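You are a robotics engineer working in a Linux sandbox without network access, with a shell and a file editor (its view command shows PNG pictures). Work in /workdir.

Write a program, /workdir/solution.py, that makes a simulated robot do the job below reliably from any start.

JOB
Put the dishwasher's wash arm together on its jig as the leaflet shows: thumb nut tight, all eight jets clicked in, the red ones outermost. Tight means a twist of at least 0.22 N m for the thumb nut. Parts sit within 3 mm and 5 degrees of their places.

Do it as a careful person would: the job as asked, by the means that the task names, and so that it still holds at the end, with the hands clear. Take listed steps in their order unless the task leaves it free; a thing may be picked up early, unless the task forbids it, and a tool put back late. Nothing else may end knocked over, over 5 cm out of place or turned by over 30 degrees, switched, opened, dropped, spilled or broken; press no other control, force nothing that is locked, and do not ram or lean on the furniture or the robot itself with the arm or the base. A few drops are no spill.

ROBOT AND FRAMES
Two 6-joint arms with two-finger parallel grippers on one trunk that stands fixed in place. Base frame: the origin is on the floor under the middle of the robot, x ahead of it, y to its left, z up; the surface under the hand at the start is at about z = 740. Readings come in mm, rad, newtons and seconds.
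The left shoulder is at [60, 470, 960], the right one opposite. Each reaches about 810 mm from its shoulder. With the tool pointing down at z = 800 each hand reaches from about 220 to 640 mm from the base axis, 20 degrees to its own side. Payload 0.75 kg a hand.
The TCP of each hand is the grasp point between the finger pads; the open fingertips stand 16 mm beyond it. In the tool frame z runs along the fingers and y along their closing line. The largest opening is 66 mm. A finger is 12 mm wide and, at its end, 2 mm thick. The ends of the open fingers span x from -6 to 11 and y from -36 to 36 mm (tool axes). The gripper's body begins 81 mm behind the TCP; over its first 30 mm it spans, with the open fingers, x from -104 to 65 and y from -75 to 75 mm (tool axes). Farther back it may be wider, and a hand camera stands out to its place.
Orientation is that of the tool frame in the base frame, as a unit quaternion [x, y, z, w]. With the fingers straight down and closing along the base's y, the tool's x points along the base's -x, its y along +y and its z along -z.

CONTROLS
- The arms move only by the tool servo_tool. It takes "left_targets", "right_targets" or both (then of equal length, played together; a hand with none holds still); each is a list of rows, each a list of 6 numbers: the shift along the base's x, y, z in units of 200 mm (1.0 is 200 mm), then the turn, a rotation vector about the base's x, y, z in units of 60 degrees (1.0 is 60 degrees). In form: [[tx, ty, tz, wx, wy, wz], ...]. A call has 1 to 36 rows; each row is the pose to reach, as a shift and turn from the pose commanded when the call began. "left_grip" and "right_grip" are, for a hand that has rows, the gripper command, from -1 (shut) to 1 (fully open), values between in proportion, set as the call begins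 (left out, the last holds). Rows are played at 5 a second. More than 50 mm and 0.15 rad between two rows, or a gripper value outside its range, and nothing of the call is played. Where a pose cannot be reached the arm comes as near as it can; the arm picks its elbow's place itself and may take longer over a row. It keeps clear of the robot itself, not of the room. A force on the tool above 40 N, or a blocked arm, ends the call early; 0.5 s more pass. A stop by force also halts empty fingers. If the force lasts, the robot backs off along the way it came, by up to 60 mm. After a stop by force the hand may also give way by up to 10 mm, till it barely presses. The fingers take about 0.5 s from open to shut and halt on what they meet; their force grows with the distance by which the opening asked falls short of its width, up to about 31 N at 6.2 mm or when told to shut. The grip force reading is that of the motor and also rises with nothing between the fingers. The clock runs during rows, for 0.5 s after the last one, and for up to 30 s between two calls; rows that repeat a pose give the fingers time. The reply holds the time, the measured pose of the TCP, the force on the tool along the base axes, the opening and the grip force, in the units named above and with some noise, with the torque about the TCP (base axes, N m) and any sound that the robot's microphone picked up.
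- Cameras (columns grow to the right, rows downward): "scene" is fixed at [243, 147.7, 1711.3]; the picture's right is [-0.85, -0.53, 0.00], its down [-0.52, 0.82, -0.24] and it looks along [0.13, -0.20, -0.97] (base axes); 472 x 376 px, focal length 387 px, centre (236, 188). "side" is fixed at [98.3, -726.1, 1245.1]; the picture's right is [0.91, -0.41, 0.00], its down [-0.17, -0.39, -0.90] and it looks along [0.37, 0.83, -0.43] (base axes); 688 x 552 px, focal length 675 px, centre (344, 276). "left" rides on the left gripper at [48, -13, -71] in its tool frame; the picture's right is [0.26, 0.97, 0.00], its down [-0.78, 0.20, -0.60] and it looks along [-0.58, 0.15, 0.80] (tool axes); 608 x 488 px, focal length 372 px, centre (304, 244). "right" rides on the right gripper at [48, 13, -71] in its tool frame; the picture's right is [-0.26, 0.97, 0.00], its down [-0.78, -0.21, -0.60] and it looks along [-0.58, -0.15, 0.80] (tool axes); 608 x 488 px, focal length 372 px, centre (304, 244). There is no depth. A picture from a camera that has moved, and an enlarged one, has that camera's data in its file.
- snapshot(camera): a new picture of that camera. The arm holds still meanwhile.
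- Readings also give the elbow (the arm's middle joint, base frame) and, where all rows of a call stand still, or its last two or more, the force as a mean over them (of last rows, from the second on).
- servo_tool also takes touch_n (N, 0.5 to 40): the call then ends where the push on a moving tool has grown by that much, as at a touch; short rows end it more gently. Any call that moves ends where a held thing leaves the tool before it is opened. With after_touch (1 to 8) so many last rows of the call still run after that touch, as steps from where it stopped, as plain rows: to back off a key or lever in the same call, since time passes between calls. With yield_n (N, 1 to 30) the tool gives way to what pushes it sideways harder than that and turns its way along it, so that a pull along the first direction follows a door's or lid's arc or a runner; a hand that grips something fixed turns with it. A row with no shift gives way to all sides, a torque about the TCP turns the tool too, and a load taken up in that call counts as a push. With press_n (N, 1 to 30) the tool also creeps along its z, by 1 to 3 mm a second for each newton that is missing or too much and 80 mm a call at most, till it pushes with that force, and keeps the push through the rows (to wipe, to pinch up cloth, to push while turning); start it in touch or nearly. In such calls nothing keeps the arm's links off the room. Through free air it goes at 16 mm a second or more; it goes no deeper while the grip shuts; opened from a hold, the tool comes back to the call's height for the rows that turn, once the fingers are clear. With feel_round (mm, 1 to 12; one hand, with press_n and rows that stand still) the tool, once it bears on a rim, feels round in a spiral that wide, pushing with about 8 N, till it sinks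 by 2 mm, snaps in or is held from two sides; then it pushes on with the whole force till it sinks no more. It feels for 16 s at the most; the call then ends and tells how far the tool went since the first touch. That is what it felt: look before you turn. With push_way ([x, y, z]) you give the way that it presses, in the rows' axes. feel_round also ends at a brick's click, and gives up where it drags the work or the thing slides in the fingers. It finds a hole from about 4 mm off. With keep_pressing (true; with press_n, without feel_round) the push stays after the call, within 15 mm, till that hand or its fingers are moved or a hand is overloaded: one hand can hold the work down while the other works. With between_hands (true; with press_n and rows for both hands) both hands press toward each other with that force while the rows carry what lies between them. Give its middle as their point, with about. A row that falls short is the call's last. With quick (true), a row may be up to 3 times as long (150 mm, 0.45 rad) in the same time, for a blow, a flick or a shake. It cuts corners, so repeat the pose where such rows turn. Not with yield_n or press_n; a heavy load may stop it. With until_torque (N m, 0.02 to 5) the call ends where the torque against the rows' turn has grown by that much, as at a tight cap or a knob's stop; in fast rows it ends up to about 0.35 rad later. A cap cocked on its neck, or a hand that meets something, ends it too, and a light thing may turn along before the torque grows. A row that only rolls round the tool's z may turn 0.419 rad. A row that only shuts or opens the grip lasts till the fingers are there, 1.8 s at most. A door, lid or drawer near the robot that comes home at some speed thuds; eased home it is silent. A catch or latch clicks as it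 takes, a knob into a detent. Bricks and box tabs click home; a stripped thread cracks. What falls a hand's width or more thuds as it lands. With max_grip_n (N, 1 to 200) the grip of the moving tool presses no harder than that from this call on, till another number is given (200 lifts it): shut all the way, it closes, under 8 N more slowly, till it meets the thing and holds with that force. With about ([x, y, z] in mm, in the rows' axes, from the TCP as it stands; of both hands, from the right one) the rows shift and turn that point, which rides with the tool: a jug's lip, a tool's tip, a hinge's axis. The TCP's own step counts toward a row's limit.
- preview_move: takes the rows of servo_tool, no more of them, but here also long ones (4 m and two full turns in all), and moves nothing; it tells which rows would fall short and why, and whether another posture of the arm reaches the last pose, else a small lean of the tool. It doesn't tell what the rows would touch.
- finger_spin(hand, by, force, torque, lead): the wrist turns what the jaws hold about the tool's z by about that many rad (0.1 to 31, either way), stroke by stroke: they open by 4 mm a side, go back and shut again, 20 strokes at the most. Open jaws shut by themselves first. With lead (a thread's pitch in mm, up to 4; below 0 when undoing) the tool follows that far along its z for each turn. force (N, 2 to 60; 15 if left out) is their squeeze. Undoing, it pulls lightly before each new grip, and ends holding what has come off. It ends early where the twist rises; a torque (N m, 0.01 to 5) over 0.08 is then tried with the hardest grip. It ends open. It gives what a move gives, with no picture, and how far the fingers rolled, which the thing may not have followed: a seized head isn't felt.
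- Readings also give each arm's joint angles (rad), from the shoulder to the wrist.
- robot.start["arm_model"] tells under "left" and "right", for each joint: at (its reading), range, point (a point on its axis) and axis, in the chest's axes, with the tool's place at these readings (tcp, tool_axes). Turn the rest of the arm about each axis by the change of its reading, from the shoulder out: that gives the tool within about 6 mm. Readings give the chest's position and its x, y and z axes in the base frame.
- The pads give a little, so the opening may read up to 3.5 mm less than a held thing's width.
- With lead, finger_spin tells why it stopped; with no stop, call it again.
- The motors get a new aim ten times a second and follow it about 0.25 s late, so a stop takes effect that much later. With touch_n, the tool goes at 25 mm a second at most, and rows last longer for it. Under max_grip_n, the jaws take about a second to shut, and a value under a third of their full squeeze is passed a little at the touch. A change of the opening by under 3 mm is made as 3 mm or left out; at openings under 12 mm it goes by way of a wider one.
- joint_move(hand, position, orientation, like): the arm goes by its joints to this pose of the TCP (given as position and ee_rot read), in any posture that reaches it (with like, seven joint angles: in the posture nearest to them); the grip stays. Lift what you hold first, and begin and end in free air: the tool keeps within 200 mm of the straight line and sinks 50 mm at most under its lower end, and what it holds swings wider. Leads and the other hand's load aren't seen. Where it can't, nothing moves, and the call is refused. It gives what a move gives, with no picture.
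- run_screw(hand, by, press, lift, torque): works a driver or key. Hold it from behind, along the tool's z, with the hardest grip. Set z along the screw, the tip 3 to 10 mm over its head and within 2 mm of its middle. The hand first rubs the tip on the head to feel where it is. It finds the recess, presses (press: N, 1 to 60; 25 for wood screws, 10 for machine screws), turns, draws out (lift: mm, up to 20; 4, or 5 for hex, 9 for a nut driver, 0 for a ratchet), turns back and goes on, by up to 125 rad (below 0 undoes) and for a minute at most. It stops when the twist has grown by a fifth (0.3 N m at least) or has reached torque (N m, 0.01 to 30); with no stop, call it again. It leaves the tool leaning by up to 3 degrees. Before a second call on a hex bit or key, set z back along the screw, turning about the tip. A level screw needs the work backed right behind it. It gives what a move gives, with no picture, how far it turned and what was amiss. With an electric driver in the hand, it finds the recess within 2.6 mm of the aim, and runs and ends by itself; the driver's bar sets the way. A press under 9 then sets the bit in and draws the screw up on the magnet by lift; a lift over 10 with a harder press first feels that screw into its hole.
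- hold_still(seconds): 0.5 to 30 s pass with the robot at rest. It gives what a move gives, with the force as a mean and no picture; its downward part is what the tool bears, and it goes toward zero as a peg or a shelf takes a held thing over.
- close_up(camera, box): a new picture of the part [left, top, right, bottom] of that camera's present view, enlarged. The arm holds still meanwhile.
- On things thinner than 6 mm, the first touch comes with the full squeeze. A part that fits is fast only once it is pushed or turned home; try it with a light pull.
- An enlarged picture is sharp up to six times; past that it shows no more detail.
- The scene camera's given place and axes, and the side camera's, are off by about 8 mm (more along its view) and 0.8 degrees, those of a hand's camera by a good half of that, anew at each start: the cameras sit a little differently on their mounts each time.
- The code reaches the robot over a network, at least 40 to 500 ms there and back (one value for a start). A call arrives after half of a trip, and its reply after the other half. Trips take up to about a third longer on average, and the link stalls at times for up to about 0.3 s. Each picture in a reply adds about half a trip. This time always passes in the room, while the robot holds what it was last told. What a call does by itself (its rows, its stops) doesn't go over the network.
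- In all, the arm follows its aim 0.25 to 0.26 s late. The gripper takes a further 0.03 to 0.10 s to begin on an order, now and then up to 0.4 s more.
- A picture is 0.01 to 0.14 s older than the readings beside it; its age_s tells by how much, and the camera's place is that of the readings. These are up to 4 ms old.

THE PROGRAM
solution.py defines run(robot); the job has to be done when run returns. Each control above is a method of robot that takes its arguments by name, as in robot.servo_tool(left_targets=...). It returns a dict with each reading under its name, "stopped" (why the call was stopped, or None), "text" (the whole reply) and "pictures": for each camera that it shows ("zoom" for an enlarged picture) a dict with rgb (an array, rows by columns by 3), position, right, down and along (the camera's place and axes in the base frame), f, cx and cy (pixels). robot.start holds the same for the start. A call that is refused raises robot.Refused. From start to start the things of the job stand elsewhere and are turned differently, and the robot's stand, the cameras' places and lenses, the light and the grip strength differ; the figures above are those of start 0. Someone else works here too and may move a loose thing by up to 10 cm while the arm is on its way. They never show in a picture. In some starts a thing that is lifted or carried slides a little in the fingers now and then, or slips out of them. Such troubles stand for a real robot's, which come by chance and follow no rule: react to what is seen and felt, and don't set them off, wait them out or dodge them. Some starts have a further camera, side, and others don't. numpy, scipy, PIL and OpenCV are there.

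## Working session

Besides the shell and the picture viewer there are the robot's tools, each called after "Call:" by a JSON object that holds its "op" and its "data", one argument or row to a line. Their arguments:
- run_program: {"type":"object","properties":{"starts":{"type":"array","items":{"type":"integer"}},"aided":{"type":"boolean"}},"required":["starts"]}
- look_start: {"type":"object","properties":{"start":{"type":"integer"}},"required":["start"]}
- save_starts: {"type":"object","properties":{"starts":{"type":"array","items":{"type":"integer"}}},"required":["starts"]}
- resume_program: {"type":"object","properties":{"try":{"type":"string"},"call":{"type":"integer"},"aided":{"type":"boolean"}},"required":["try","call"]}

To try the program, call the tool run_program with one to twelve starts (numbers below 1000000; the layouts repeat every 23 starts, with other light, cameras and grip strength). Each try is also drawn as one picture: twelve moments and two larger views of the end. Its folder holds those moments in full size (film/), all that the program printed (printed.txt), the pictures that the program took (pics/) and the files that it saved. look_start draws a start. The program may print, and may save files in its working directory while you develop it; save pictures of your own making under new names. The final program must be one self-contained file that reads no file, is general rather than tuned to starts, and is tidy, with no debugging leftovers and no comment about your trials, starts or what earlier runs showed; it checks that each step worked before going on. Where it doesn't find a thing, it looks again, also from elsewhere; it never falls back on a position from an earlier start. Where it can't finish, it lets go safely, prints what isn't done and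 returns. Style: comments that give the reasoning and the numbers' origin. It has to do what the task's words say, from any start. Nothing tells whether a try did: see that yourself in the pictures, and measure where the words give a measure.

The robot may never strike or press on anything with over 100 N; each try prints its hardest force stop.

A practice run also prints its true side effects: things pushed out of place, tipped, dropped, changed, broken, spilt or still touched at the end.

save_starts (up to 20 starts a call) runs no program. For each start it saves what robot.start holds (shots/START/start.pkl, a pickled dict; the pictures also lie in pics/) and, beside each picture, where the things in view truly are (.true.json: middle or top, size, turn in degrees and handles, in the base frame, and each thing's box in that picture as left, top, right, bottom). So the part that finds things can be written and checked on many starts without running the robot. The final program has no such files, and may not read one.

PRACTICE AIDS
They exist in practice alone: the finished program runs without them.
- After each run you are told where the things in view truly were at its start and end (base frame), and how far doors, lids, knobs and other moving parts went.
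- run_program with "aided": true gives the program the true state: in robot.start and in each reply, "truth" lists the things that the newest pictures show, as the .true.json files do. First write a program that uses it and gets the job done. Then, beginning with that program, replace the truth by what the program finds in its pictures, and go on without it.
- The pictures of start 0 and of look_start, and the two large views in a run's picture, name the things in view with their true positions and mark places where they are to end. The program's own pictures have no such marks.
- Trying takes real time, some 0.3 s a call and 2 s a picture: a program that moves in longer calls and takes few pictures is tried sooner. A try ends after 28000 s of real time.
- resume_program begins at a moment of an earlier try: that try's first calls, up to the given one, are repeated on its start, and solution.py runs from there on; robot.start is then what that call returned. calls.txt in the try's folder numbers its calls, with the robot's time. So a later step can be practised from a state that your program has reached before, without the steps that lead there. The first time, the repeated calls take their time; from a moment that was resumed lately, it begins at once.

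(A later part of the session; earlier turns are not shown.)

```bash
cd /workdir; cat src/p9_job.py
```

```text
# ---------------------------------------------------------------- the assembly

# For each part on the spindle: its height on the jig, and the height at which it first meets a close fit
# (the spindle's top; for the wash arm, the top of the bush).
STACK = {"bush": (HUB_TOP, SPINDLE_TOP), "wash arm": (HUB_TOP + FLANGE, HUB_TOP + 34),
         "thrust ring": (HUB_TOP + FLANGE + ARM_HEIGHT, SPINDLE_TOP),
         "thumb nut": (HUB_TOP + FLANGE + ARM_HEIGHT + RING_HEIGHT, SPINDLE_TOP)}
HOLES = {"blue jet": BLUE_HOLES, "red jet": RED_HOLES}
TOPS = {"bush": FLANGE, "wash arm": ARM_HEIGHT, "thrust ring": RING_HEIGHT, "thumb nut": 18.0,
        "blue jet": JET_TIP, "red jet": JET_TIP}       # the heights of the faces to press on
PITCH, THREAD = 1.5, 9.3               # the nut sinks 1.5 mm a turn, 9.3 mm from where it first rests
TWIST = 0.35                           # N m as read: the 0.22 asked for, 0.05 of joint friction, and a margin


class Job(Hands):
    def __init__(self, robot):
        super().__init__(robot)
        self.tight = False
        # Room is made before these two parts: at first, and once the wash arm no longer lies in the way.
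        self.clearings = {"bush": 0, "thrust ring": 0}

    def goals(self, kind):
        """The places that are still to be filled with this kind."""
        if kind in STACK:
            return [self.bench.one("jig").T @ pose(STACK[kind][0] * UP)]
        bar = self.bench.one("wash arm")
        level = bar.T if bar.fitted else self.goals("wash arm")[0]
        places = [level @ pose([x, 0, BAR - JET_SHOULDER]) for x in HOLES[kind]]
        return [T for T in places if all(np.linalg.norm(t.p - T[:3, 3]) > 15 for t in self.bench.all(*JETS, fitted=True))]

    def rises(self, kind):
        """Heights over its goal at which a thing may have come to rest, the right one first."""
        if kind in JETS:
            return [0, 3.5, 7]
        return np.r_[THREAD * (kind == "thumb nut"), np.arange(3, SPINDLE_TOP - STACK[kind][0], 3)]

    def loose_things(self, kind):
        if not self.bench.all(kind, fitted=False):
            raise Trouble(f"no loose {kind} is in sight")
        return self.bench.all(kind, fitted=False)

    def relay(self, plan):
        log('detour', desc(plan))
        self.pick(plan)
        self.set_down(plan.arm, [plan.place.T], plan.place.tool)

    def shove(self, plan):
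        """Pushes a thing along the mat with the shut fingers."""
        arm, first = plan.arm, plan.pick.tool
        log('detour shove', plan.thing.p, first[:3, 3], plan.place.tool[:3, 3])
        arm.grip(40, wait=1)
        self.travel(arm, lookout(arm, first, first[:3, 3]))
        self.bench.look(arm)
        arm.grip(0, wait=1)
        arm.move(shifted(first, 25 * UP))
        arm.reach(first, 1.5)
        arm.move(plan.place.tool, 5)
        arm.move(shifted(arm.T, 30 * UP), 8)
        self.survey()

    def fetch(self, kind):
        """Takes a loose thing of this kind in a hold that suits its place; returns the plan."""
        bench, goals = self.bench, self.goals(kind)
        for detours_left in (2, 1, 0):
            things = self.loose_things(kind)
            plan = fitting_plan(bench, self.arms, things, goals, BEARABLE)
            if not detours_left or plan and plan.cost < (2 if kind == "wash arm" else 1) * GOOD:
                break
            detours = (pushing_plan(bench, self.arms, t, goals) if kind == "wash arm"
                       else restaging_plan(bench, self.arms, t, goals, bench)
                       for t in sorted(things, key=lambda t: effort(bench, self.arms, t)))
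            detour = next(filter(None, detours), None)
            if not detour or plan and plan.cost < detour.cost:
                break
            (self.shove if kind == "wash arm" else self.relay)(detour)
        if not plan:
            raise Trouble(f"no {kind} can be taken as it lies")
        log('plan', desc(plan))
        self.pick(plan)
        return plan

    def make_room(self, before):
        """Lays aside the parts that would be hard to take once the assembly has grown, the easiest first.

        The job can go on without it, so after five attempts it counts as done."""
        self.clearings[before] += 1
        bench, finished, next_up = self.bench, copy.copy(self.bench), copy.copy(self.bench)
        finished.things = ([t for t in bench.things if t.fitted or t.kind not in HOLDS]
                           + [Thing(kind, goal) for kind in HOLDS for goal in self.goals(kind)])
        next_up.things = [t for t in bench.things if t.kind != "wash arm"] + [Thing("wash arm", self.goals("wash arm")[0])]
        efforts = {t: effort(bench, self.arms, t) for t in bench.all(*JETS, "thrust ring", "thumb nut", fitted=False)}
        due = [t for t in efforts if effort(finished, self.arms, t) > np.clip(efforts[t] + 1, 2.8, GOOD)]
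        for thing in sorted(due, key=efforts.get):
            detour = restaging_plan(bench, self.arms, thing, self.goals(thing.kind), next_up)
            if detour:
                self.relay(detour)
        self.clearings[before] = 5

    # --- putting a thing into its fit

    def tool_for(self, arm, goal):
        """The tool pose that puts the held thing at goal; a round thing keeps its present turn."""
        now = arm.T @ arm.in_hand
        if arm.held.kind != "wash arm":
            goal = pose(goal[:3, 3], axes_along(goal[:3, 2], now[:3, 1]))
        return goal @ inverse(arm.in_hand)

    def line_up(self, arm, stand, height):
        """Looks at the held thing and its goal in one picture, and brings it over the goal, never upward.

        Returns the stand, which is chosen anew if the thing has swung in the fingers."""
        for _ in range(4):
            self.see_held(arm, self.bench.look(arm)[0])
            miss = step_between(arm.T, shifted(self.tool_for(arm, stand.T), height * UP))
            log('line up', miss * [1, 1, 1, 57, 57, 57])
            if np.hypot(*miss[:2]) < 4 and np.linalg.norm(miss[3:]) < 0.04:
                return stand
            if angle_between(self.tool_for(arm, stand.T)[:3, 2], stand.tool[:3, 2]) > 4 * DEG:
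                stand = self.stand_for_held(arm, [stand.T], stand.tool)
                self.travel(arm, shifted(stand.tool, max(height + 10, height - miss[2]) * UP))
            else:
                arm.move(shifted(self.tool_for(arm, stand.T), max(height, height - miss[2] - 6) * UP), 6)
        raise Trouble(f"the {arm.held.kind} doesn't line up with its place")

    def lower(self, arm, goal, entry, *push):
        """Lowers the held thing into its fit, which begins entry mm over the goal, and pushes it on (see press)."""
        tool, on_rim = self.tool_for(arm, goal), 0
        for _ in range(60):
            height, felt = arm.T[2, 3] - tool[2, 3], arm.reading("wrist_force")[2]
            aside = np.linalg.norm((arm.T - tool)[:2, 3])
            if height < entry - 2.2:
                return arm.press(tool, arm.in_hand[:3, 3], *push)
            if felt > TOUCH and height < entry + 3:
                # It stands on the rim: slide to the middle, and then round it in growing circles.
                on_rim += 1
                if on_rim > 20:
                    break
                arm.steer(shifted(tool, 0.15 * max(on_rim - 3, 0) * heading(on_rim) + (height + (felt - 6) / 2) * UP), 1)
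            else:
                careful = 0.7 if aside > 0.8 + max(height - entry, 0) / 3 else 2 if height < entry + 7 else 4
                arm.steer(shifted(tool, -10 * UP), careful)
            log('lower', on_rim, state(arm, goal))
        raise Trouble(f"the {arm.held.kind} doesn't find its way in")

    def confirm(self, arm, thing, goal, rises):
        """Looks for a thing in its place, close under the hand, and corrects the map."""
        self.bench.things.remove(thing)
        seen = self.bench.find_in_place(arm.view(), thing.kind, [goal], rises, arm.masks())
        if not seen:
            raise Trouble(f"the {thing.kind} isn't in its place")
        thing.T = seen.T
        self.bench.things.append(thing)

    def press_home(self, thing, goal, within):
        """Presses on a thing that has stopped short in its fit, with the ends of the fingers: shut on a jet's
        tip, else to both sides of the spindle. It is home if it clicks, or bears all within so many mm of goal."""
        bench, rises = self.bench, self.rises(thing.kind)
        plan = (fitting_plan(bench, [arm for arm in self.arms if not arm.parked], [thing], [], GOOD)
                or fitting_plan(bench, self.arms, [thing], [], BEARABLE))
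        if not plan:
            raise Trouble(f"the {thing.kind} is out of reach for pressing")
        arm, tool = plan.arm, plan.pick.tool
        arm.grip(40, wait=1)
        self.travel(arm, shifted(tool, 32 * UP))
        bench.look(arm)
        self.confirm(arm, thing, goal, rises)
        arm.grip(0 if thing.kind in JETS else 23.5, wait=2)
        # The hand leans, so the lower edge of the fingers' ends is what touches.
        edge = np.array([FINGER_X - 5 * np.clip(10 * tool[2, 0], -1, 1), 0, 16])
        tool = shifted(tool, apply(thing.T, TOPS[thing.kind] * UP) - apply(tool, edge))
        arm.snapped = False
        arm.reach(shifted(tool, 1.5 * UP), early=5)
        # Such fits take 25 N at most; the robot stops by itself at 40.
        borne = arm.press(shifted(tool, min(goal[2, 3] - thing.p[2], 0) * UP), edge, 34)
        arm.move(shifted(arm.T, 25 * UP), 8)
        if not (arm.snapped and thing.kind in JETS):
            arm.grip(40)
            self.confirm(arm, thing, goal, rises)
            if borne < 32 or thing.p[2] > goal[2, 3] + within:
                bench.failures.append(plan.pick.tool)
                raise Rethink(f"the {thing.kind} doesn't go home")

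    def thread_on(self, kind):
        """Brings a part down the spindle, as far as it goes under the push that the fingers' friction allows."""
        level, rim = STACK[kind]
        plan = self.fetch(kind)
        arm, stand = plan.arm, self.stand_for_held(plan.arm, [plan.place.T], plan.place.tool)
        self.travel(arm, shifted(stand.tool, (SPINDLE_TOP - level + 20) * UP))
        checkpoint(kind + ' over', self, plan)
        stand = self.line_up(arm, stand, SPINDLE_TOP - level + 8)
        if rim < SPINDLE_TOP:
            arm.move(shifted(self.tool_for(arm, stand.T), (rim - level + 14) * UP), 6)
            stand = self.line_up(arm, stand, rim - level + 8)
        arm.snapped = False
        self.lower(arm, stand.T, rim - level, 16, self.rises(kind)[0] + 2)
        self.let_go(arm, stand.gap)
        self.confirm(arm, plan.thing, stand.T, self.rises(kind))

    def stack(self, kind):
        thing, goal = self.loose_things(kind)[0], shifted(self.goals(kind)[0], self.rises(kind)[0] * UP)
        if np.linalg.norm((thing.T - goal)[:2, 3]) > 3 or thing.p[2] > TABLE + STACK[kind][1] - 1:
            self.thread_on(kind)
        if thing.p[2] > goal[2, 3] + 2.5:
            checkpoint('stuck', self)
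            self.press_home(thing, self.goals(kind)[0], 2.5 + self.rises(kind)[0])
        thing.T, thing.fitted = goal, True

    # --- the thumb nut

    def nut_stroke(self, nut):
        """The arm, its first tool pose and the angle of the best stroke about the spindle.

        A hand that has to lean to reach the nut swings round it, and can do so only on the near side."""
        best, angles = (0, None, None, 0), np.arange(0, 720, 10) * DEG
        for hold in HOLDS[nut.kind]:
            tools = np.array([pose(nut.p, turn(-a * UP)) for a in angles]) @ inverse(hold.in_hand)
            for arm in self.arms:
                q = arm.kinematics.joints(tools)
                offset = pose(arm.calibration.error(q[arm.kinematics.slack(q).argmax()])[:3])
                if arm.kinematics.slack(arm.kinematics.joints(inverse(offset) @ tools)).max() < 0.03:
                    continue
                q, run = np.tile([arm.joints_for(T) for T in tools[:36]], (2, 1)), 0
                for i, free in enumerate(arm.kinematics.slack(q) > 0.14):
                    run = (run + 1 if run and np.abs(q[i] - q[i - 1]).max() < 0.45 else 1) * free
                    run = min(run, 30)
                    if run - 6 * hold.cost > best[0]:
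                        best = (run - 6 * hold.cost, arm, tools[i - run + 1], (run - 1.5) * 10 * DEG)
        if best[3] < 0.5:
            raise Trouble("the thumb nut is out of reach for turning")
        return best[1:]

    def twist_home(self, arm, axis):
        """Twists the gripped nut on in small steps; tells whether it bore TWIST, or what the fingers can give."""
        arm.grip(0, wait=2)
        rate = np.linalg.solve(arm.kinematics.jacobian(arm.q), np.r_[np.cross(-UP, arm.T[:3, 3] - axis), -UP])
        twists = []
        for _ in range(16):
            # The wrist gives about 12 N m for each rad, so a step adds 0.18 N m at most.
            arm.send([arm.q + arm.lead + 0.015 * rate] * 3)
            twists.append(-np.dot(arm.reading("moment"), arm.T[:3, 2]) / -arm.T[2, 2])
            log('ramp', twists[-1], state(arm))
            if twists[-1] > TWIST or len(twists) > 5 and min(twists[-4:]) > TWIST - 0.06:
                return True
        return False

    def tighten(self, kind):
        nut = self.bench.one(kind)
        seat = self.goals(nut.kind)[0][:3, 3]
        arm, first, angle = self.nut_stroke(nut)
        log('stroke', arm.hand, angle, angle_between(first[:3, 2], -UP) / DEG)
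        arm.grip(48, wait=1)
        self.travel(arm, shifted(first, 16 * UP))
        self.bench.look(arm)
        for _ in range(int(16 * np.pi / angle) + 8):
            arm.reach(first, 1.8)
            # 24 N slip at about 0.35 N m, which spares the thread when the nut lands at speed.
            arm.grip(0, 24, wait=2)
            log('gripped', arm.gap, arm.reading('grasp_force'), state(arm))
            path = [arm.nearest_joints(turned_about(first, seat, -a * UP)) for a in np.arange(0, angle, 0.13)]
            stop = arm.play([q - path[0] + arm.q for q in path[1:]], 0, 0.5,
                            press_n=2.5, push_way=[0, 0, -1], until_torque=0.15)
            turned = (0.3 - turn_of(arm.T[:3, :3] @ first[:3, :3].T)[2]) % (2 * np.pi) - 0.3
            sunk = min(PITCH * turned / (2 * np.pi), nut.p[2] - seat[2]) * UP
            nut.T, first = shifted(nut.T, -sunk), shifted(first, -sunk)
            log('turned', turned, nut.p - seat, step_between(turned_about(first, seat, -turned * UP), arm.T)[:3], state(arm))
            tight = stop and "torque" in stop and self.twist_home(arm, seat)
            arm.grip(48, wait=2)
            if tight:
                arm.move(shifted(arm.T, 25 * UP), 8)
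                self.confirm(arm, nut, pose(seat), np.arange(0, 12, 3))
                if nut.p[2] > seat[2] + 2.5:
                    raise Trouble("the thumb nut binds before it is down")
                nut.T, self.tight = pose(seat), True
                return
            back = np.linspace(turned, 0, int(turned / 0.13) + 2)[1:]
            arm.follow([arm.nearest_joints(shifted(turned_about(first, seat, -a * UP), 4 * UP)) for a in back])
        raise Trouble("the thumb nut doesn't get tight")

    # --- the jets

    def plug(self, kind):
        """Brings a jet into a hole and pushes it as hard as the fingers' friction allows; returns the jet."""
        plan = self.fetch(kind)
        arm, jet = plan.arm, plan.thing
        stand = self.stand_for_held(arm, self.goals(kind), plan.place.tool)
        self.travel(arm, shifted(stand.tool, 28 * UP))
        checkpoint(kind + ' over', self, plan)
        stand, arm.snapped = self.line_up(arm, stand, JET_SHOULDER - JET_END + 8), False
        self.lower(arm, stand.T, JET_SHOULDER - JET_END, 23)
        jet.fitted = arm.snapped
        self.let_go(arm, stand.gap)
        if jet.fitted:
            jet.T = stand.T
        else:
            self.confirm(arm, jet, stand.T, self.rises(kind))
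        return jet

    def insert(self, kind):
        def hole_of(jet):
            return next((T for T in self.goals(kind) if np.linalg.norm((jet.p - T[:3, 3]) * [1, 1, 0.3]) < 4), None)

        jet = next((t for t in self.loose_things(kind) if hole_of(t) is not None), None) or self.plug(kind)
        if not jet.fitted:
            hole = hole_of(jet)
            self.press_home(jet, hole, 0.5)
            jet.T, jet.fitted = hole, True

    # --- the whole job

    def open_steps(self):
        """What is still to do, in the leaflet's order."""
        steps = []
        for kind in STACK:
            steps += [("make room", self.make_room, kind)] * (self.clearings.get(kind, 5) < 5)
            steps += [(f"put the {kind} on", self.stack, kind)] * (not self.bench.all(kind, fitted=True))
        steps += [] if self.tight else [("tighten the thumb nut", self.tighten, "thumb nut")]
        return steps + [(f"click in a {kind}", self.insert, kind) for kind, count in JETS.items()
                        for _ in range(count - len(self.bench.all(kind, fitted=True)))]

    def due(self, kinds):
        """For those of the kinds that the assembly is ready for, where a thing may have slid into it."""
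        ready = [kind for kind in STACK if not self.bench.all(kind, fitted=True)][:1] or JETS
        return [(kind, self.goals(kind), self.rises(kind)) for kind in ready if kind in kinds]

    def search(self):
        """Looks with the hands' cameras for what the map lacks: first at the jig, then all round it."""
        bench, middle = self.bench, self.bench.one("jig").p
        for shift in np.array([[x, y, 0] for x in (-30, -190) for y in (0, 170, -170)] + [[-90, 320, 0]]):
            arm = min(self.arms, key=lambda a: np.linalg.norm(middle + shift - a.kinematics.shoulder))
            for T in self.outlooks(arm, middle + shift):
                if not bench.missing():
                    return
                arm.grip(60, wait=1)
                self.travel(arm, T)
                view = bench.look(arm)[0]
                for kind, goals, rises in self.due(bench.missing()):
                    bench.things += filter(None, [bench.find_in_place(view, kind, goals, rises, arm.masks())])
                bench.search(view, masks=arm.masks())
                log('searched', bench.missing())

    def take_stock(self):
        """Frees the hands, maps the bench anew and sees to it that both arms are calibrated."""
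        for arm in self.arms:
            if not arm.parked:
                self.bench.failures.append(arm.T)
                self.put_aside(arm)
        # From above, a round part on the spindle looks too much like the one under it.
        self.survey(self.due(["wash arm", *JETS]))
        for arm in self.arms:
            if not arm.calibrated:
                self.calibrate(arm)
        self.search()

    def work(self, astray=True, most=99):
        """Goes through the steps. After a mishap it takes stock and tries again, till that keeps failing."""
        failures = rethinks = 0
        while self.open_steps() and failures < 8 and most:
            name, step, kind = self.open_steps()[0]
            try:
                if astray:
                    self.take_stock()
                    checkpoint('stock', self)
                step(kind)
                failures, rethinks, astray = 0, 0, False
                most -= 1
                checkpoint('DONE ' + name, self)
            except Exception as trouble:       # a refused call or a fit gone astray is one more mishap
                log('TROUBLE', name, trouble, '' if isinstance(trouble, Trouble) else 'CRASH ' + traceback.format_exc())
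                rethinks += isinstance(trouble, Rethink)
                astray = not isinstance(trouble, Rethink) or rethinks % 3 == 0
                failures += astray
        for arm in self.arms:
            self.put_aside(arm)
            self.park(arm)
```

```bash
cd /workdir; cat src/p7_plan.py src/p6_bench.py
```

```text
# ---------------------------------------------------------------- choosing how to hold and where to go

GOOD, BEARABLE = 4.5, 16.0             # costs of plans: one to take as it is, the worst to take at all


class Hold:
    """A way to hold a thing: the tool's z and y and the point between the fingers, in the thing's frame.

    The fingers' inner faces converge, so they grip with their ends; these reach depth past the point.
    width is the least that they close to on it, span what they have to pass on the way down."""

    def __init__(self, point, depth, z, y, width, cost, final=True, span=None):
        R = axes_along(z, y)
        self.in_hand = inverse(pose(point - R @ [FINGER_X, 0, 16 - depth], R))
        self.width, self.span, self.cost = width, span or width, cost
        self.final = final                 # the thing can be fitted in this hold

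    def become(self, in_hand):
        """This hold, as it has turned out."""
        hold = copy.copy(self)
        hold.in_hand = in_hand
        return hold


def slanted(lean):
    return np.array([np.sin(lean * DEG), 0, -np.cos(lean * DEG)])


def round_holds(height, width, turns=(0,)):
    """Holds on an upright cylinder, from above or leaning."""
    return [Hold(height * UP, 3 - lean / 30, R @ slanted(lean), s * R @ Y_AXIS, width, (lean / 35) ** 2)
            for lean in range(0, 56, 5) for s in (-1, 1) for R in [turn(a * DEG * UP) for a in turns]]


# A lying jet taken at 45 degrees from its tip's side stands upright once the hand leans 45 degrees the other
# way. The other holds only serve to lay it out for that: round the head, or end to end.
JET_HOLDS = ([Hold(2 * UP, 2.5, slanted(45), -Y_AXIS, 2 * JET_RADIUS, 0.0)]
             + [Hold(0 * UP, 3, slanted(90 + lean), s * Y_AXIS, 2 * JET_RADIUS, abs(lean) / 90, False)
                for lean in range(-45, 46, 15) for s in (-1, 1)]
             + [Hold(-2.5 * UP, 3, X_AXIS, s * UP, JET_TIP - JET_END, 2.0, False) for s in (-1, 1)])
HOLDS = {"bush": round_holds(19, 18), "thrust ring": round_holds(7.5, 32), "thumb nut": round_holds(13.5, 34),
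         "wash arm": round_holds(25, 31.6, range(0, 180, 15)), "blue jet": JET_HOLDS, "red jet": JET_HOLDS}


def odd_holds(bench, arms, jet):
    """The best of many random pinches, askew or on the stem, for a jet in a corner or at the end of the reach.

    Leaning by 53 degrees, the hand's camera just clears the bench."""
    random, skin, rated = np.random.default_rng(len(bench.failures)), jet.shape.skin(2), []
    for _ in range(40000):
        yaw, tilt, lean = random.uniform(-1, 1, 3) * [180, 20, 53] * DEG
        R = about(2, yaw) @ about(0, tilt) @ about(1, lean) @ np.diag([-1, 1, -1])
        point = random.choice([0, 0, 3, -3, JET_END + 3.5]) * UP
        tool = pose(apply(jet.T, point) - R @ [FINGER_X, 0, 13], R)
        slack, arm = max(((a.kinematics.slack(a.calibration.rough_joints(tool)), a) for a in arms), key=lambda s: s[0])
        if slack < 0.03:
            continue
        _, y, z = axes = R.T @ jet.T[:3, :3]
        across = np.array([p[1] for p in (skin - point) @ axes.T if abs(p[0]) < 7 and p[2] < 3])
        # Askew between the fingers it may turn or slip out; even then it has come out of its corner.
        hold = Hold(point + y * (across.max() + across.min()) / 2, 3, z, y, 9, 2.2 + 4 * abs(y[2]) * np.hypot(*y[:2]),
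                    False, np.ptp(across))
        room = bench.clearance(jet.T @ inverse(hold.in_hand), hold.span + 7, [jet], reach=jet.p[0] + 25, standin=jet)
        rated.append((hold.cost + 0.3 / (slack + 0.05) + 6 * R[2, 1] ** 2 + 3 / max(room, 1e-3) ** 1.5, hold))
        if len(rated) > 2500:
            break
    return [hold for _, hold in sorted(rated, key=lambda r: r[0])[:12]]


def alike(kind):
    """The turns about its own z that leave a thing as it is."""
    return np.array([pose(R=about(2, a * DEG)) for a in range(0, 360, 180 if kind == "wash arm" else 15)])


class Stand:
    """Where a thing is taken or set down: its pose T, the tool's pose, the opening to come or go with
    and the room that the hand has there."""

    def __init__(self, cost=np.inf, T=None, tool=None, gap=None, room=0.0):
        self.cost, self.T, self.tool, self.gap, self.room = cost, T, tool, gap, room


def back_off(tool):
    """The pose from which the hand's camera has a close view of what the fingers are about to meet."""
    return shifted(tool, 22 * UP - 20 * tool[:3, 2])


def lookout(arm, tool, point):
    """A pose farther back, from which the camera looks down on the point and sees its surroundings."""
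    z = tool[:3, 2]
    # With the camera on the lower side of a leaning hand the view is nearly level: straighten up for it.
    pitch = unit(np.cross(z, -UP)) * max(0, -0.7 * tool[2, 0])
    for share in (1, 0.7, 0.4, 0):
        T = turned_about(shifted(tool, 22 * UP - 55 * z), point, share * pitch)
        q = arm.joints_for(T)
        if arm.kinematics.slack(q) > 0.03 and arm.kinematics.deck_room(q) > 0:
            return T
    return shifted(back_off(tool), 20 * UP)


def best_stand(bench, arm, hold, thing, places, limit, near=None, charges=0.0):
    """The best way for this arm to have the thing at one of these poses in this hold, if it costs under limit.

    near is a tool pose from which it shouldn't turn far; charges are further costs, one for each place."""
    turns = alike(thing.kind)
    poses = (np.array(places)[:, None] @ turns).reshape(-1, 4, 4)
    tools = poses @ inverse(hold.in_hand)
    q = arm.calibration.rough_joints(tools)
    slack = arm.kinematics.slack(q)
    # Near a joint's end there is no room for corrections; a rolled forearm yields to the side;
    # a level closing line grips most evenly.
    costs = (0.3 / (np.abs(slack) + 0.05) + 0.1 * q[:, 3] ** 2 + 6 * tools[:, 2, 1] ** 2
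             + np.repeat(np.broadcast_to(charges, len(places)), len(turns)))
    costs[(slack < 0.03) | ((tools[:, 2, :3] @ BODY_CORNERS.T).min(1) + tools[:, 2, 3] < TABLE + 6)] = np.inf
    if near is not None:
        costs += 3 * (3 - np.einsum("nij,ij->n", tools[:, :3, :3], near[:3, :3]))
    for failed in bench.failures:              # what went wrong once is better tried another way
        costs += 1.5 * (np.linalg.norm(tools[:, :3] - failed[:3], axis=1) < [0.35, 0.35, 0.35, 12]).all(1)
    best = Stand(limit)
    for i in np.argsort(costs):
        if costs[i] >= best.cost:
            break
        costs[i] += 12 / max(arm.kinematics.deck_room(q[i]), 1e-3) ** 1.2
        for side in (7, 4.5, 2.5) if costs[i] < best.cost else ():
            gap, reach = hold.span + 2 * side, poses[i, 0, 3] + 25
            room = bench.clearance(tools[i], gap, [thing], reach=reach, standin=thing.moved(poses[i]))
            cost = costs[i] + 3 / max(room, 1e-3) ** 1.5
            if cost < best.cost and all(bench.clearance(way, gap, [thing], reach=reach) > min(room, 1)
                                        for way in (shifted(tools[i], 12 * UP), back_off(tools[i]))):
                best = Stand(cost, poses[i], tools[i], gap, room)
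            if room > side - 1.5 or room < -6:
                break
    return best if best.T is not None else Stand()


class Plan:
    def __init__(self, arm, thing, hold, pick, place):
        self.arm, self.thing, self.hold, self.pick, self.place = arm, thing, hold, pick, place
        self.cost = hold.cost + pick.cost + place.cost


def best_plan(bench, arms, things, holds, places, limit, charges=0.0):
    """The cheapest way to bring one of the things to one of the poses, or None; with no poses, to take one."""
    best = None
    for hold, arm in itertools.product(sorted(holds, key=lambda h: h.cost), arms):
        room = (best.cost if best else limit) - hold.cost
        if room < np.min(charges) + 0.2:
            break
        pick, thing = min(((best_stand(bench, arm, hold, t, [t.T], room - np.min(charges)), t) for t in things),
                          key=lambda option: option[0].cost)
        if pick.T is not None:
            place = best_stand(bench, arm, hold, thing, places, room - pick.cost, charges=charges) if places else Stand(0)
            if pick.cost + place.cost < room:
                best = Plan(arm, thing, hold, pick, place)
    return best


def fitting_plan(bench, arms, things, goals, limit):
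    return best_plan(bench, arms, things, [h for h in HOLDS[things[0].kind] if h.final], goals, limit)


def exposure(bench, thing, points):
    """A cost for carrying the thing to these points. What slips out rolls some 100 mm, more from higher up,
    so the way should be short and end well inside the bench's open edges (the near and the right one)."""
    inside = (points[..., :2] - bench.area[:, 0] - 25).min(-1)
    return np.linalg.norm((points - thing.p)[..., :2], axis=-1) / 180 + np.maximum(130 - inside, 0) / 70


def free_spots(bench, thing, also=()):
    """Points on the mat with room round them, the roomiest, handiest and safest first."""
    mat = bench.one("mat")
    points = apply(mat.T, [[x, y, 0] for x in range(-220, 221, 20) for y in range(-150, 151, 20)])
    room = np.min([t.distance(points + z * UP) for t in [*bench.things, *also] for z in (3, 45)
                   if t is not thing and t is not mat], axis=0)
    shoulder = np.hypot(points[:, 0] - 60, np.abs(points[:, 1]) - 470)
    # From 330 to 560 mm off a shoulder the hand can point straight down as well as lean.
    worth = (np.minimum(room, 55) - 0.3 * np.maximum(np.abs(shoulder - 445) - 115, 0)
             - 0.3 * np.maximum(320 - points[:, 0], 0) - 15 * exposure(bench, thing, points))
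    spots = []
    for i in np.argsort(-worth):
        if room[i] > 28 and all(np.linalg.norm(points[i] - s) > 35 for s in spots):
            spots.append(points[i])
    return spots[:12]


def resting_poses(thing, spot):
    """Ways for the thing to rest at this spot."""
    if thing.kind not in JETS:
        return [pose(spot)]
    return [lying(thing.kind, spot + JET_RADIUS * UP, yaw * DEG).T for yaw in range(0, 360, 30)]


def effort(bench, arms, thing):
    """What it costs just to take the thing, in any hold."""
    plan = best_plan(bench, arms, [thing], HOLDS[thing.kind], [], BEARABLE)
    return plan.cost if plan else BEARABLE


def restaging_plan(bench, arms, thing, goals, later):
    """A plan to lay the thing where it can be taken well for a goal, once the bench is as in later.

    Its cost counts the onward plan's, too. At a higher charge any roomy spot will do as a first stage."""
    places, charges, now = [], [], thing.moved(thing.T)
    for spot in free_spots(bench, thing, later.things):
        for thing.T in resting_poses(thing, spot):
            onward = fitting_plan(later, arms, [thing], goals, GOOD)
            if onward or np.linalg.norm(now.p - spot) > 60:
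                places.append(thing.T)
                charges.append((onward.cost if onward else GOOD + 2) + exposure(bench, now, spot))
        thing.T = now.T
    if not places:
        return None
    best = best_plan(bench, arms, [thing], HOLDS[thing.kind], places, 2 * BEARABLE, charges)
    if thing.kind in JETS and (not best or best.hold.cost + best.pick.cost > GOOD + 0.5):
        holds = odd_holds(bench, arms, thing)
        best = best_plan(bench, arms, [thing], holds, places, best.cost if best else 3 * BEARABLE, charges) or best
    return best


def pushing_plan(bench, arms, bar, goals):
    """A plan to push the wash arm along by one end, to where its boss can be taken. Its pick and place
    are where the fingers begin and end."""
    best, now, others = None, bar.T, [t for t in bench.things if t is not bar and t.kind != "mat"]
    tips = Thing("fingertips", pose(), Shape().box((0, 0.1), (0, 0.1), (0, 0.1)))
    for way in (-1, 1):
        for length in (45, 70, 100):
            bar.T = now @ pose(way * length * X_AXIS)
            if min(t.distance(apply(bar.T, bar.shape.skin(8))).min() for t in others) < 4:
                break
            onward, back = fitting_plan(bench, arms, [bar], goals, BEARABLE), (now - bar.T)[:3, 3]
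            tips.T = bar.T @ pose(way * (bar.shape.low[0] - 14) * X_AXIS)
            plan = onward and best_plan(bench, arms, [tips], round_holds(9, 0), [], BEARABLE)
            if plan and all(bench.clearance(shifted(plan.pick.tool, share * back), 0, [bar], reach=bar.p[0] + 25) > 2
                            for share in np.linspace(0, 1, 8)):
                plan.pick, plan.place = Stand(tool=shifted(plan.pick.tool, back)), plan.pick
                plan.thing, plan.cost = bar, plan.cost / 2 + onward.cost
                best = plan if not best or plan.cost < best.cost else best
    bar.T = now
    return best
# ---------------------------------------------------------------- the map of the bench

class Bench:
    """Where everything is. The first survey sets the frame; the arms are calibrated against it."""

    def __init__(self, robot):
        self.robot, self.things, self.scene_camera, self.area = robot, [], None, AREA
        self.failures = []                 # tool poses at which something went wrong
        self.doubted = []                  # places at which a thing seemed to be missing

    def all(self, *kinds, fitted=None):
        return [t for t in self.things if t.kind in kinds and fitted in (None, t.fitted)]

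    def one(self, kind):
        if not self.all(kind):
            raise Trouble(f"the {kind} isn't in sight")
        return self.all(kind)[0]

    def missing(self):
        """The kinds of which the map has too few."""
        return [kind for kind in [*SEARCHES, *JETS] if len(self.all(kind)) < JETS.get(kind, 1)]

    def doubt(self, thing):
        """Whether this is the first time that the thing seems to be missing from that place."""
        self.doubted.append(thing.p)
        return all(np.linalg.norm(p - thing.p) > 5 for p in self.doubted[:-1])

    def freedom(self, thing, shift):
        """Likely errors of a thing's place in the map, for fit; None for what can't have moved."""
        if thing.kind == "jig":
            return None
        if thing.kind in JETS and not thing.fitted:
            return jet_freedom(thing, shift)
        if thing.kind in JETS:
            return loose(0.2, 0, 0.01, shift)
        if thing.kind in ROUND:
            return loose(shift, 0, 0.02, 0.4)
        return loose(shift, shift / 150, 0.002, 0.3)

    def survey(self, likely=(), view=None):
        """Finds all loose things anew with the scene camera. The arms have to be out of its way.

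        likely lists (kind, goals, rises) to try first: up on the jig a thing shows beside its true place."""
        view = view or mosaic(self.robot, "scene", self.area)
        first = self.scene_camera is None
        if first:
            mat = find_mat(view)
            # Parts lie on the mat or close by; beyond it stand the leaflet and the next station.
            corners = apply(mat.T, mat.shape.corners)
            self.area = np.column_stack([corners.min(0)[:2] - [40, 40], corners.max(0)[:2] + [45, 190]])
            self.things = [mat]
        else:
            view.T = self.scene_camera
        before = self.things
        self.things = [t for t in before if t.fitted or t.kind in ("mat", "jig")]
        self.things += filter(None, [find_patch(view, "tray", self.area + [[-60, 0], [0, 120]], 20)])
        for kind, goals, rises in likely:
            self.things += filter(None, [self.find_in_place(view, kind, goals, rises)])
        self.search(view, before)
        if first:
            # The known sizes and the level bench correct the camera's height and tilt, and so the map's scale.
            free = {t: jet_freedom(t, 20) if t.kind in JETS else loose(20, 0.03) for t in self.things}
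            fit({view: self.things}, {**free, (view,): SCENE_DOUBT})
            self.scene_camera = view.T

    def search(self, view, before=(), masks=()):
        """Adds to the map what it lacks and the view shows; before are places worth trying first."""
        for kind in SEARCHES:
            for old in [t for t in before if t.kind == kind and not self.all(kind)]:
                if fit({view: [old]}, {old: self.freedom(old, 1)}, FINE, self.things, masks)[0][old][0] > 0.7:
                    self.things.append(old)
            if not self.all(kind):
                self.things += filter(None, [find_thing(view, kind, self.area, self.things, masks)])
        for kind, count in JETS.items():
            mask = colour_mask(view, kind)
            for old in [t for t in before if t.kind == kind and not t.fitted][:count - len(self.all(kind))]:
                # A hand's camera may have seen it better than this one can: it stays as mapped if it is still there.
                trial = old.moved(old.T)
                if (fit({view: [trial]}, {trial: loose(0.7)}, FINE, self.things)[0][trial][0] > 0.65
                        and colour_share(view, trial, mask)[0] > 0.8 and all(t.distance(old.p) > 4 for t in self.all(*JETS))):
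                    self.things.append(old)
            self.things += find_jets(view, kind, self.area, self.things, masks)[:count - len(self.all(kind))]

    def find_in_place(self, view, kind, goals, rises, masks=()):
        """A thing of this kind that sits in one of these places, or is stuck so far over it; else None."""
        best, best_score, mask = None, 0.55, colour_mask(view, kind)
        for thing in (Thing(kind, shifted(goal, rise * UP)) for rise in rises for goal in goals):
            share, count = fit({view: [thing]}, {thing: loose(0.4, 0.004, 0.015, 1.5)}, (4,) + FINE, self.things, masks)[0][thing]
            share *= min(1, colour_share(view, thing, mask, masks)[0] / 0.5)
            if count > 15 and share > best_score:
                best, best_score = thing, share
            if best_score > 0.72:
                break
        log('in place', kind, best_score, best and best.p - goals[0][:3, 3], best and angle_between(best.axis, UP) / DEG, view=view, things=[best] if best else [], masks=masks)
        return best

    def refind(self, view, jet, reach, masks):
        """The jet that the view shows within reach of where this one is mapped, and its support; else None and 0."""
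        others = [t for t in self.things if t is not jet]
        found = find_jets(view, jet.kind, np.column_stack([jet.p[:2] - reach, jet.p[:2] + reach]), others, masks)
        if not found:
            return None, 0.0
        nearest = min(found, key=lambda t: np.linalg.norm(t.p - jet.p))
        return nearest, fit({view: [nearest]}, {}, FINE[-1:], others, masks)[0][nearest][0]

    def mend(self, view, support, masks):
        """Corrects the loose jets that a hand's picture shows clearly otherwise. From afar, or half hidden,
        a jet may be taken for one that stands, or that lies the other way round."""
        for jet in self.all(*JETS, fitted=False):
            share, count = support.get(jet, (1, 0))
            if share < 0.55 and count > 20:
                seen, better = self.refind(view, jet, 20, masks)
                if better > max(share + 0.2, 0.7):
                    log('mended', jet.kind, jet.p, share, better, step_between(jet.T, seen.T)[:3], angle_between(jet.axis, seen.axis) / DEG)
                    jet.T, support[jet] = seen.T, (better, count)

    def look(self, arm, focus=None):
        """Takes a picture with the hand's camera, learns from it where the hand truly is, and, with a
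        thing in focus, where that thing is. Returns the view and each thing's support in it."""
        view, q, expected = arm.view(), arm.q, arm.T
        masks, nominal = arm.masks(), view.T
        things = [t for t in self.things if t is not arm.held]
        poses, results = {t: t.T for t in things}, []
        for attempt in range(3):
            basis = np.linalg.cholesky(arm.calibration.doubt(q))
            basis[:3] += np.cross(basis[3:].T, nominal[:3, 3] - expected[:3, 3]).T
            # How far, as an angle at the camera, the bench may be from where it is expected in the picture.
            depth = nominal[2, 3] - TABLE + 50
            unsure = np.linalg.norm(basis[3:]) + np.linalg.norm(basis[:3]) / depth
            view.T = nominal
            starts = [nominal] if unsure < 0.03 else rough_camera_poses(view, things, masks, min(2 * unsure, 0.2))
            if results and unsure > 0.1:
                # Near things alone may agree under a wrong pose: swing the best one so far round them.
                best = max(results, key=lambda r: r[0])[1]
                starts = [turned_about(best, apply(best, depth * UP), s * attempt * 0.04 * best[:3, k])
                          for s in (-1, 1) for k in range(3)]
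            for view.T in starts or [nominal]:
                free = {t: self.freedom(t, 2.0 if t is focus else 0.2 if t.fitted else 0.7) for t in things}
                free = {(view,): basis, **{t: b for t, b in free.items() if b is not None}}
                support, doubts = fit({view: things}, free, FINE if unsure < 0.008 else WIDE, masks=masks)
                share, count = np.array(list(support.values())).T
                results.append(((share * count).sum() / (count.sum() + 20), view.T, doubts[view, ], support,
                                {t: t.T for t in things}))
                for t in things:
                    t.T = poses[t]
            score, view.T, doubt, support, seen = max(results, key=lambda r: r[0])
            log('look', arm.hand, 'unsure %.3f score %.2f' % (unsure, score), step_between(expected, view.T @ inverse(arm.mount)) * [1, 1, 1, 57, 57, 57], view=view, things=[t.moved(seen[t]) for t in things] if seen else [], masks=masks)
            if score > (0.5 if unsure < 0.1 else 0.6):
                break
            if unsure < 0.03 and sum(n for t, (_, n) in support.items() if t is not focus) < 90:
                view.T = nominal           # too little of the bench is in view to learn from
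                return view, support
            arm.calibration.loosen(0.15 * (attempt + 1))
        else:
            raise Trouble(f"the {arm.hand} hand's picture doesn't match the map")
        actual = view.T @ inverse(arm.mount)
        shift = np.eye(6)
        shift[:3, 3:] = np.cross(np.eye(3), actual[:3, 3] - view.T[:3, 3]).T
        arm.calibration.learn(q, step_between(expected, actual), shift @ doubt @ shift.T)
        if focus:
            focus.T = seen[focus]
        self.mend(view, support, masks)
        return view, support

    # --- room for the hand

    def clearance(self, T, gap, skip=(), held=None, reach=0.0, standin=None):
        """Least distance (mm) between the hand at T and everything else; its body counts 6 mm larger.

        held are further points in the tool frame, standin a further thing; up to x = reach there is room."""
        finger = FINGER_SKIN + [0, gap / 2, 0]
        parts = [finger, finger * [1, -1, 1], BODY_SKIN] + ([] if held is None else [held])
        points = apply(T, np.vstack(parts))
        extra = np.repeat([0, 0, 6, 0][:len(parts)], [len(p) for p in parts])
        height = points[:, 2] - TABLE
        (_, far), (_, left) = self.area
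        # A fingertip may brush the bench. The leaflet leans back from the mat's far edge by over 15 degrees;
        # the next station's parts are under 180 mm high.
        room = np.minimum.reduce([3 * height - 2 * extra, max(far - 45, reach) + 0.27 * height - points[:, 0],
                                  np.maximum(left - 20 - points[:, 1], height - 180)])
        least = (room - extra).min()
        low = height < 140
        points, extra = points[low], extra[low]
        for thing in [t for t in self.things if t not in skip and t.kind != "mat"] + ([standin] if standin else []):
            local = apply(inverse(thing.T), points)
            near = ((local > thing.shape.low - 25) & (local < thing.shape.high + 25)).all(1)
            if near.any():
                least = min(least, (thing.distance(points[near]) - extra[near]).min())
        return least
```

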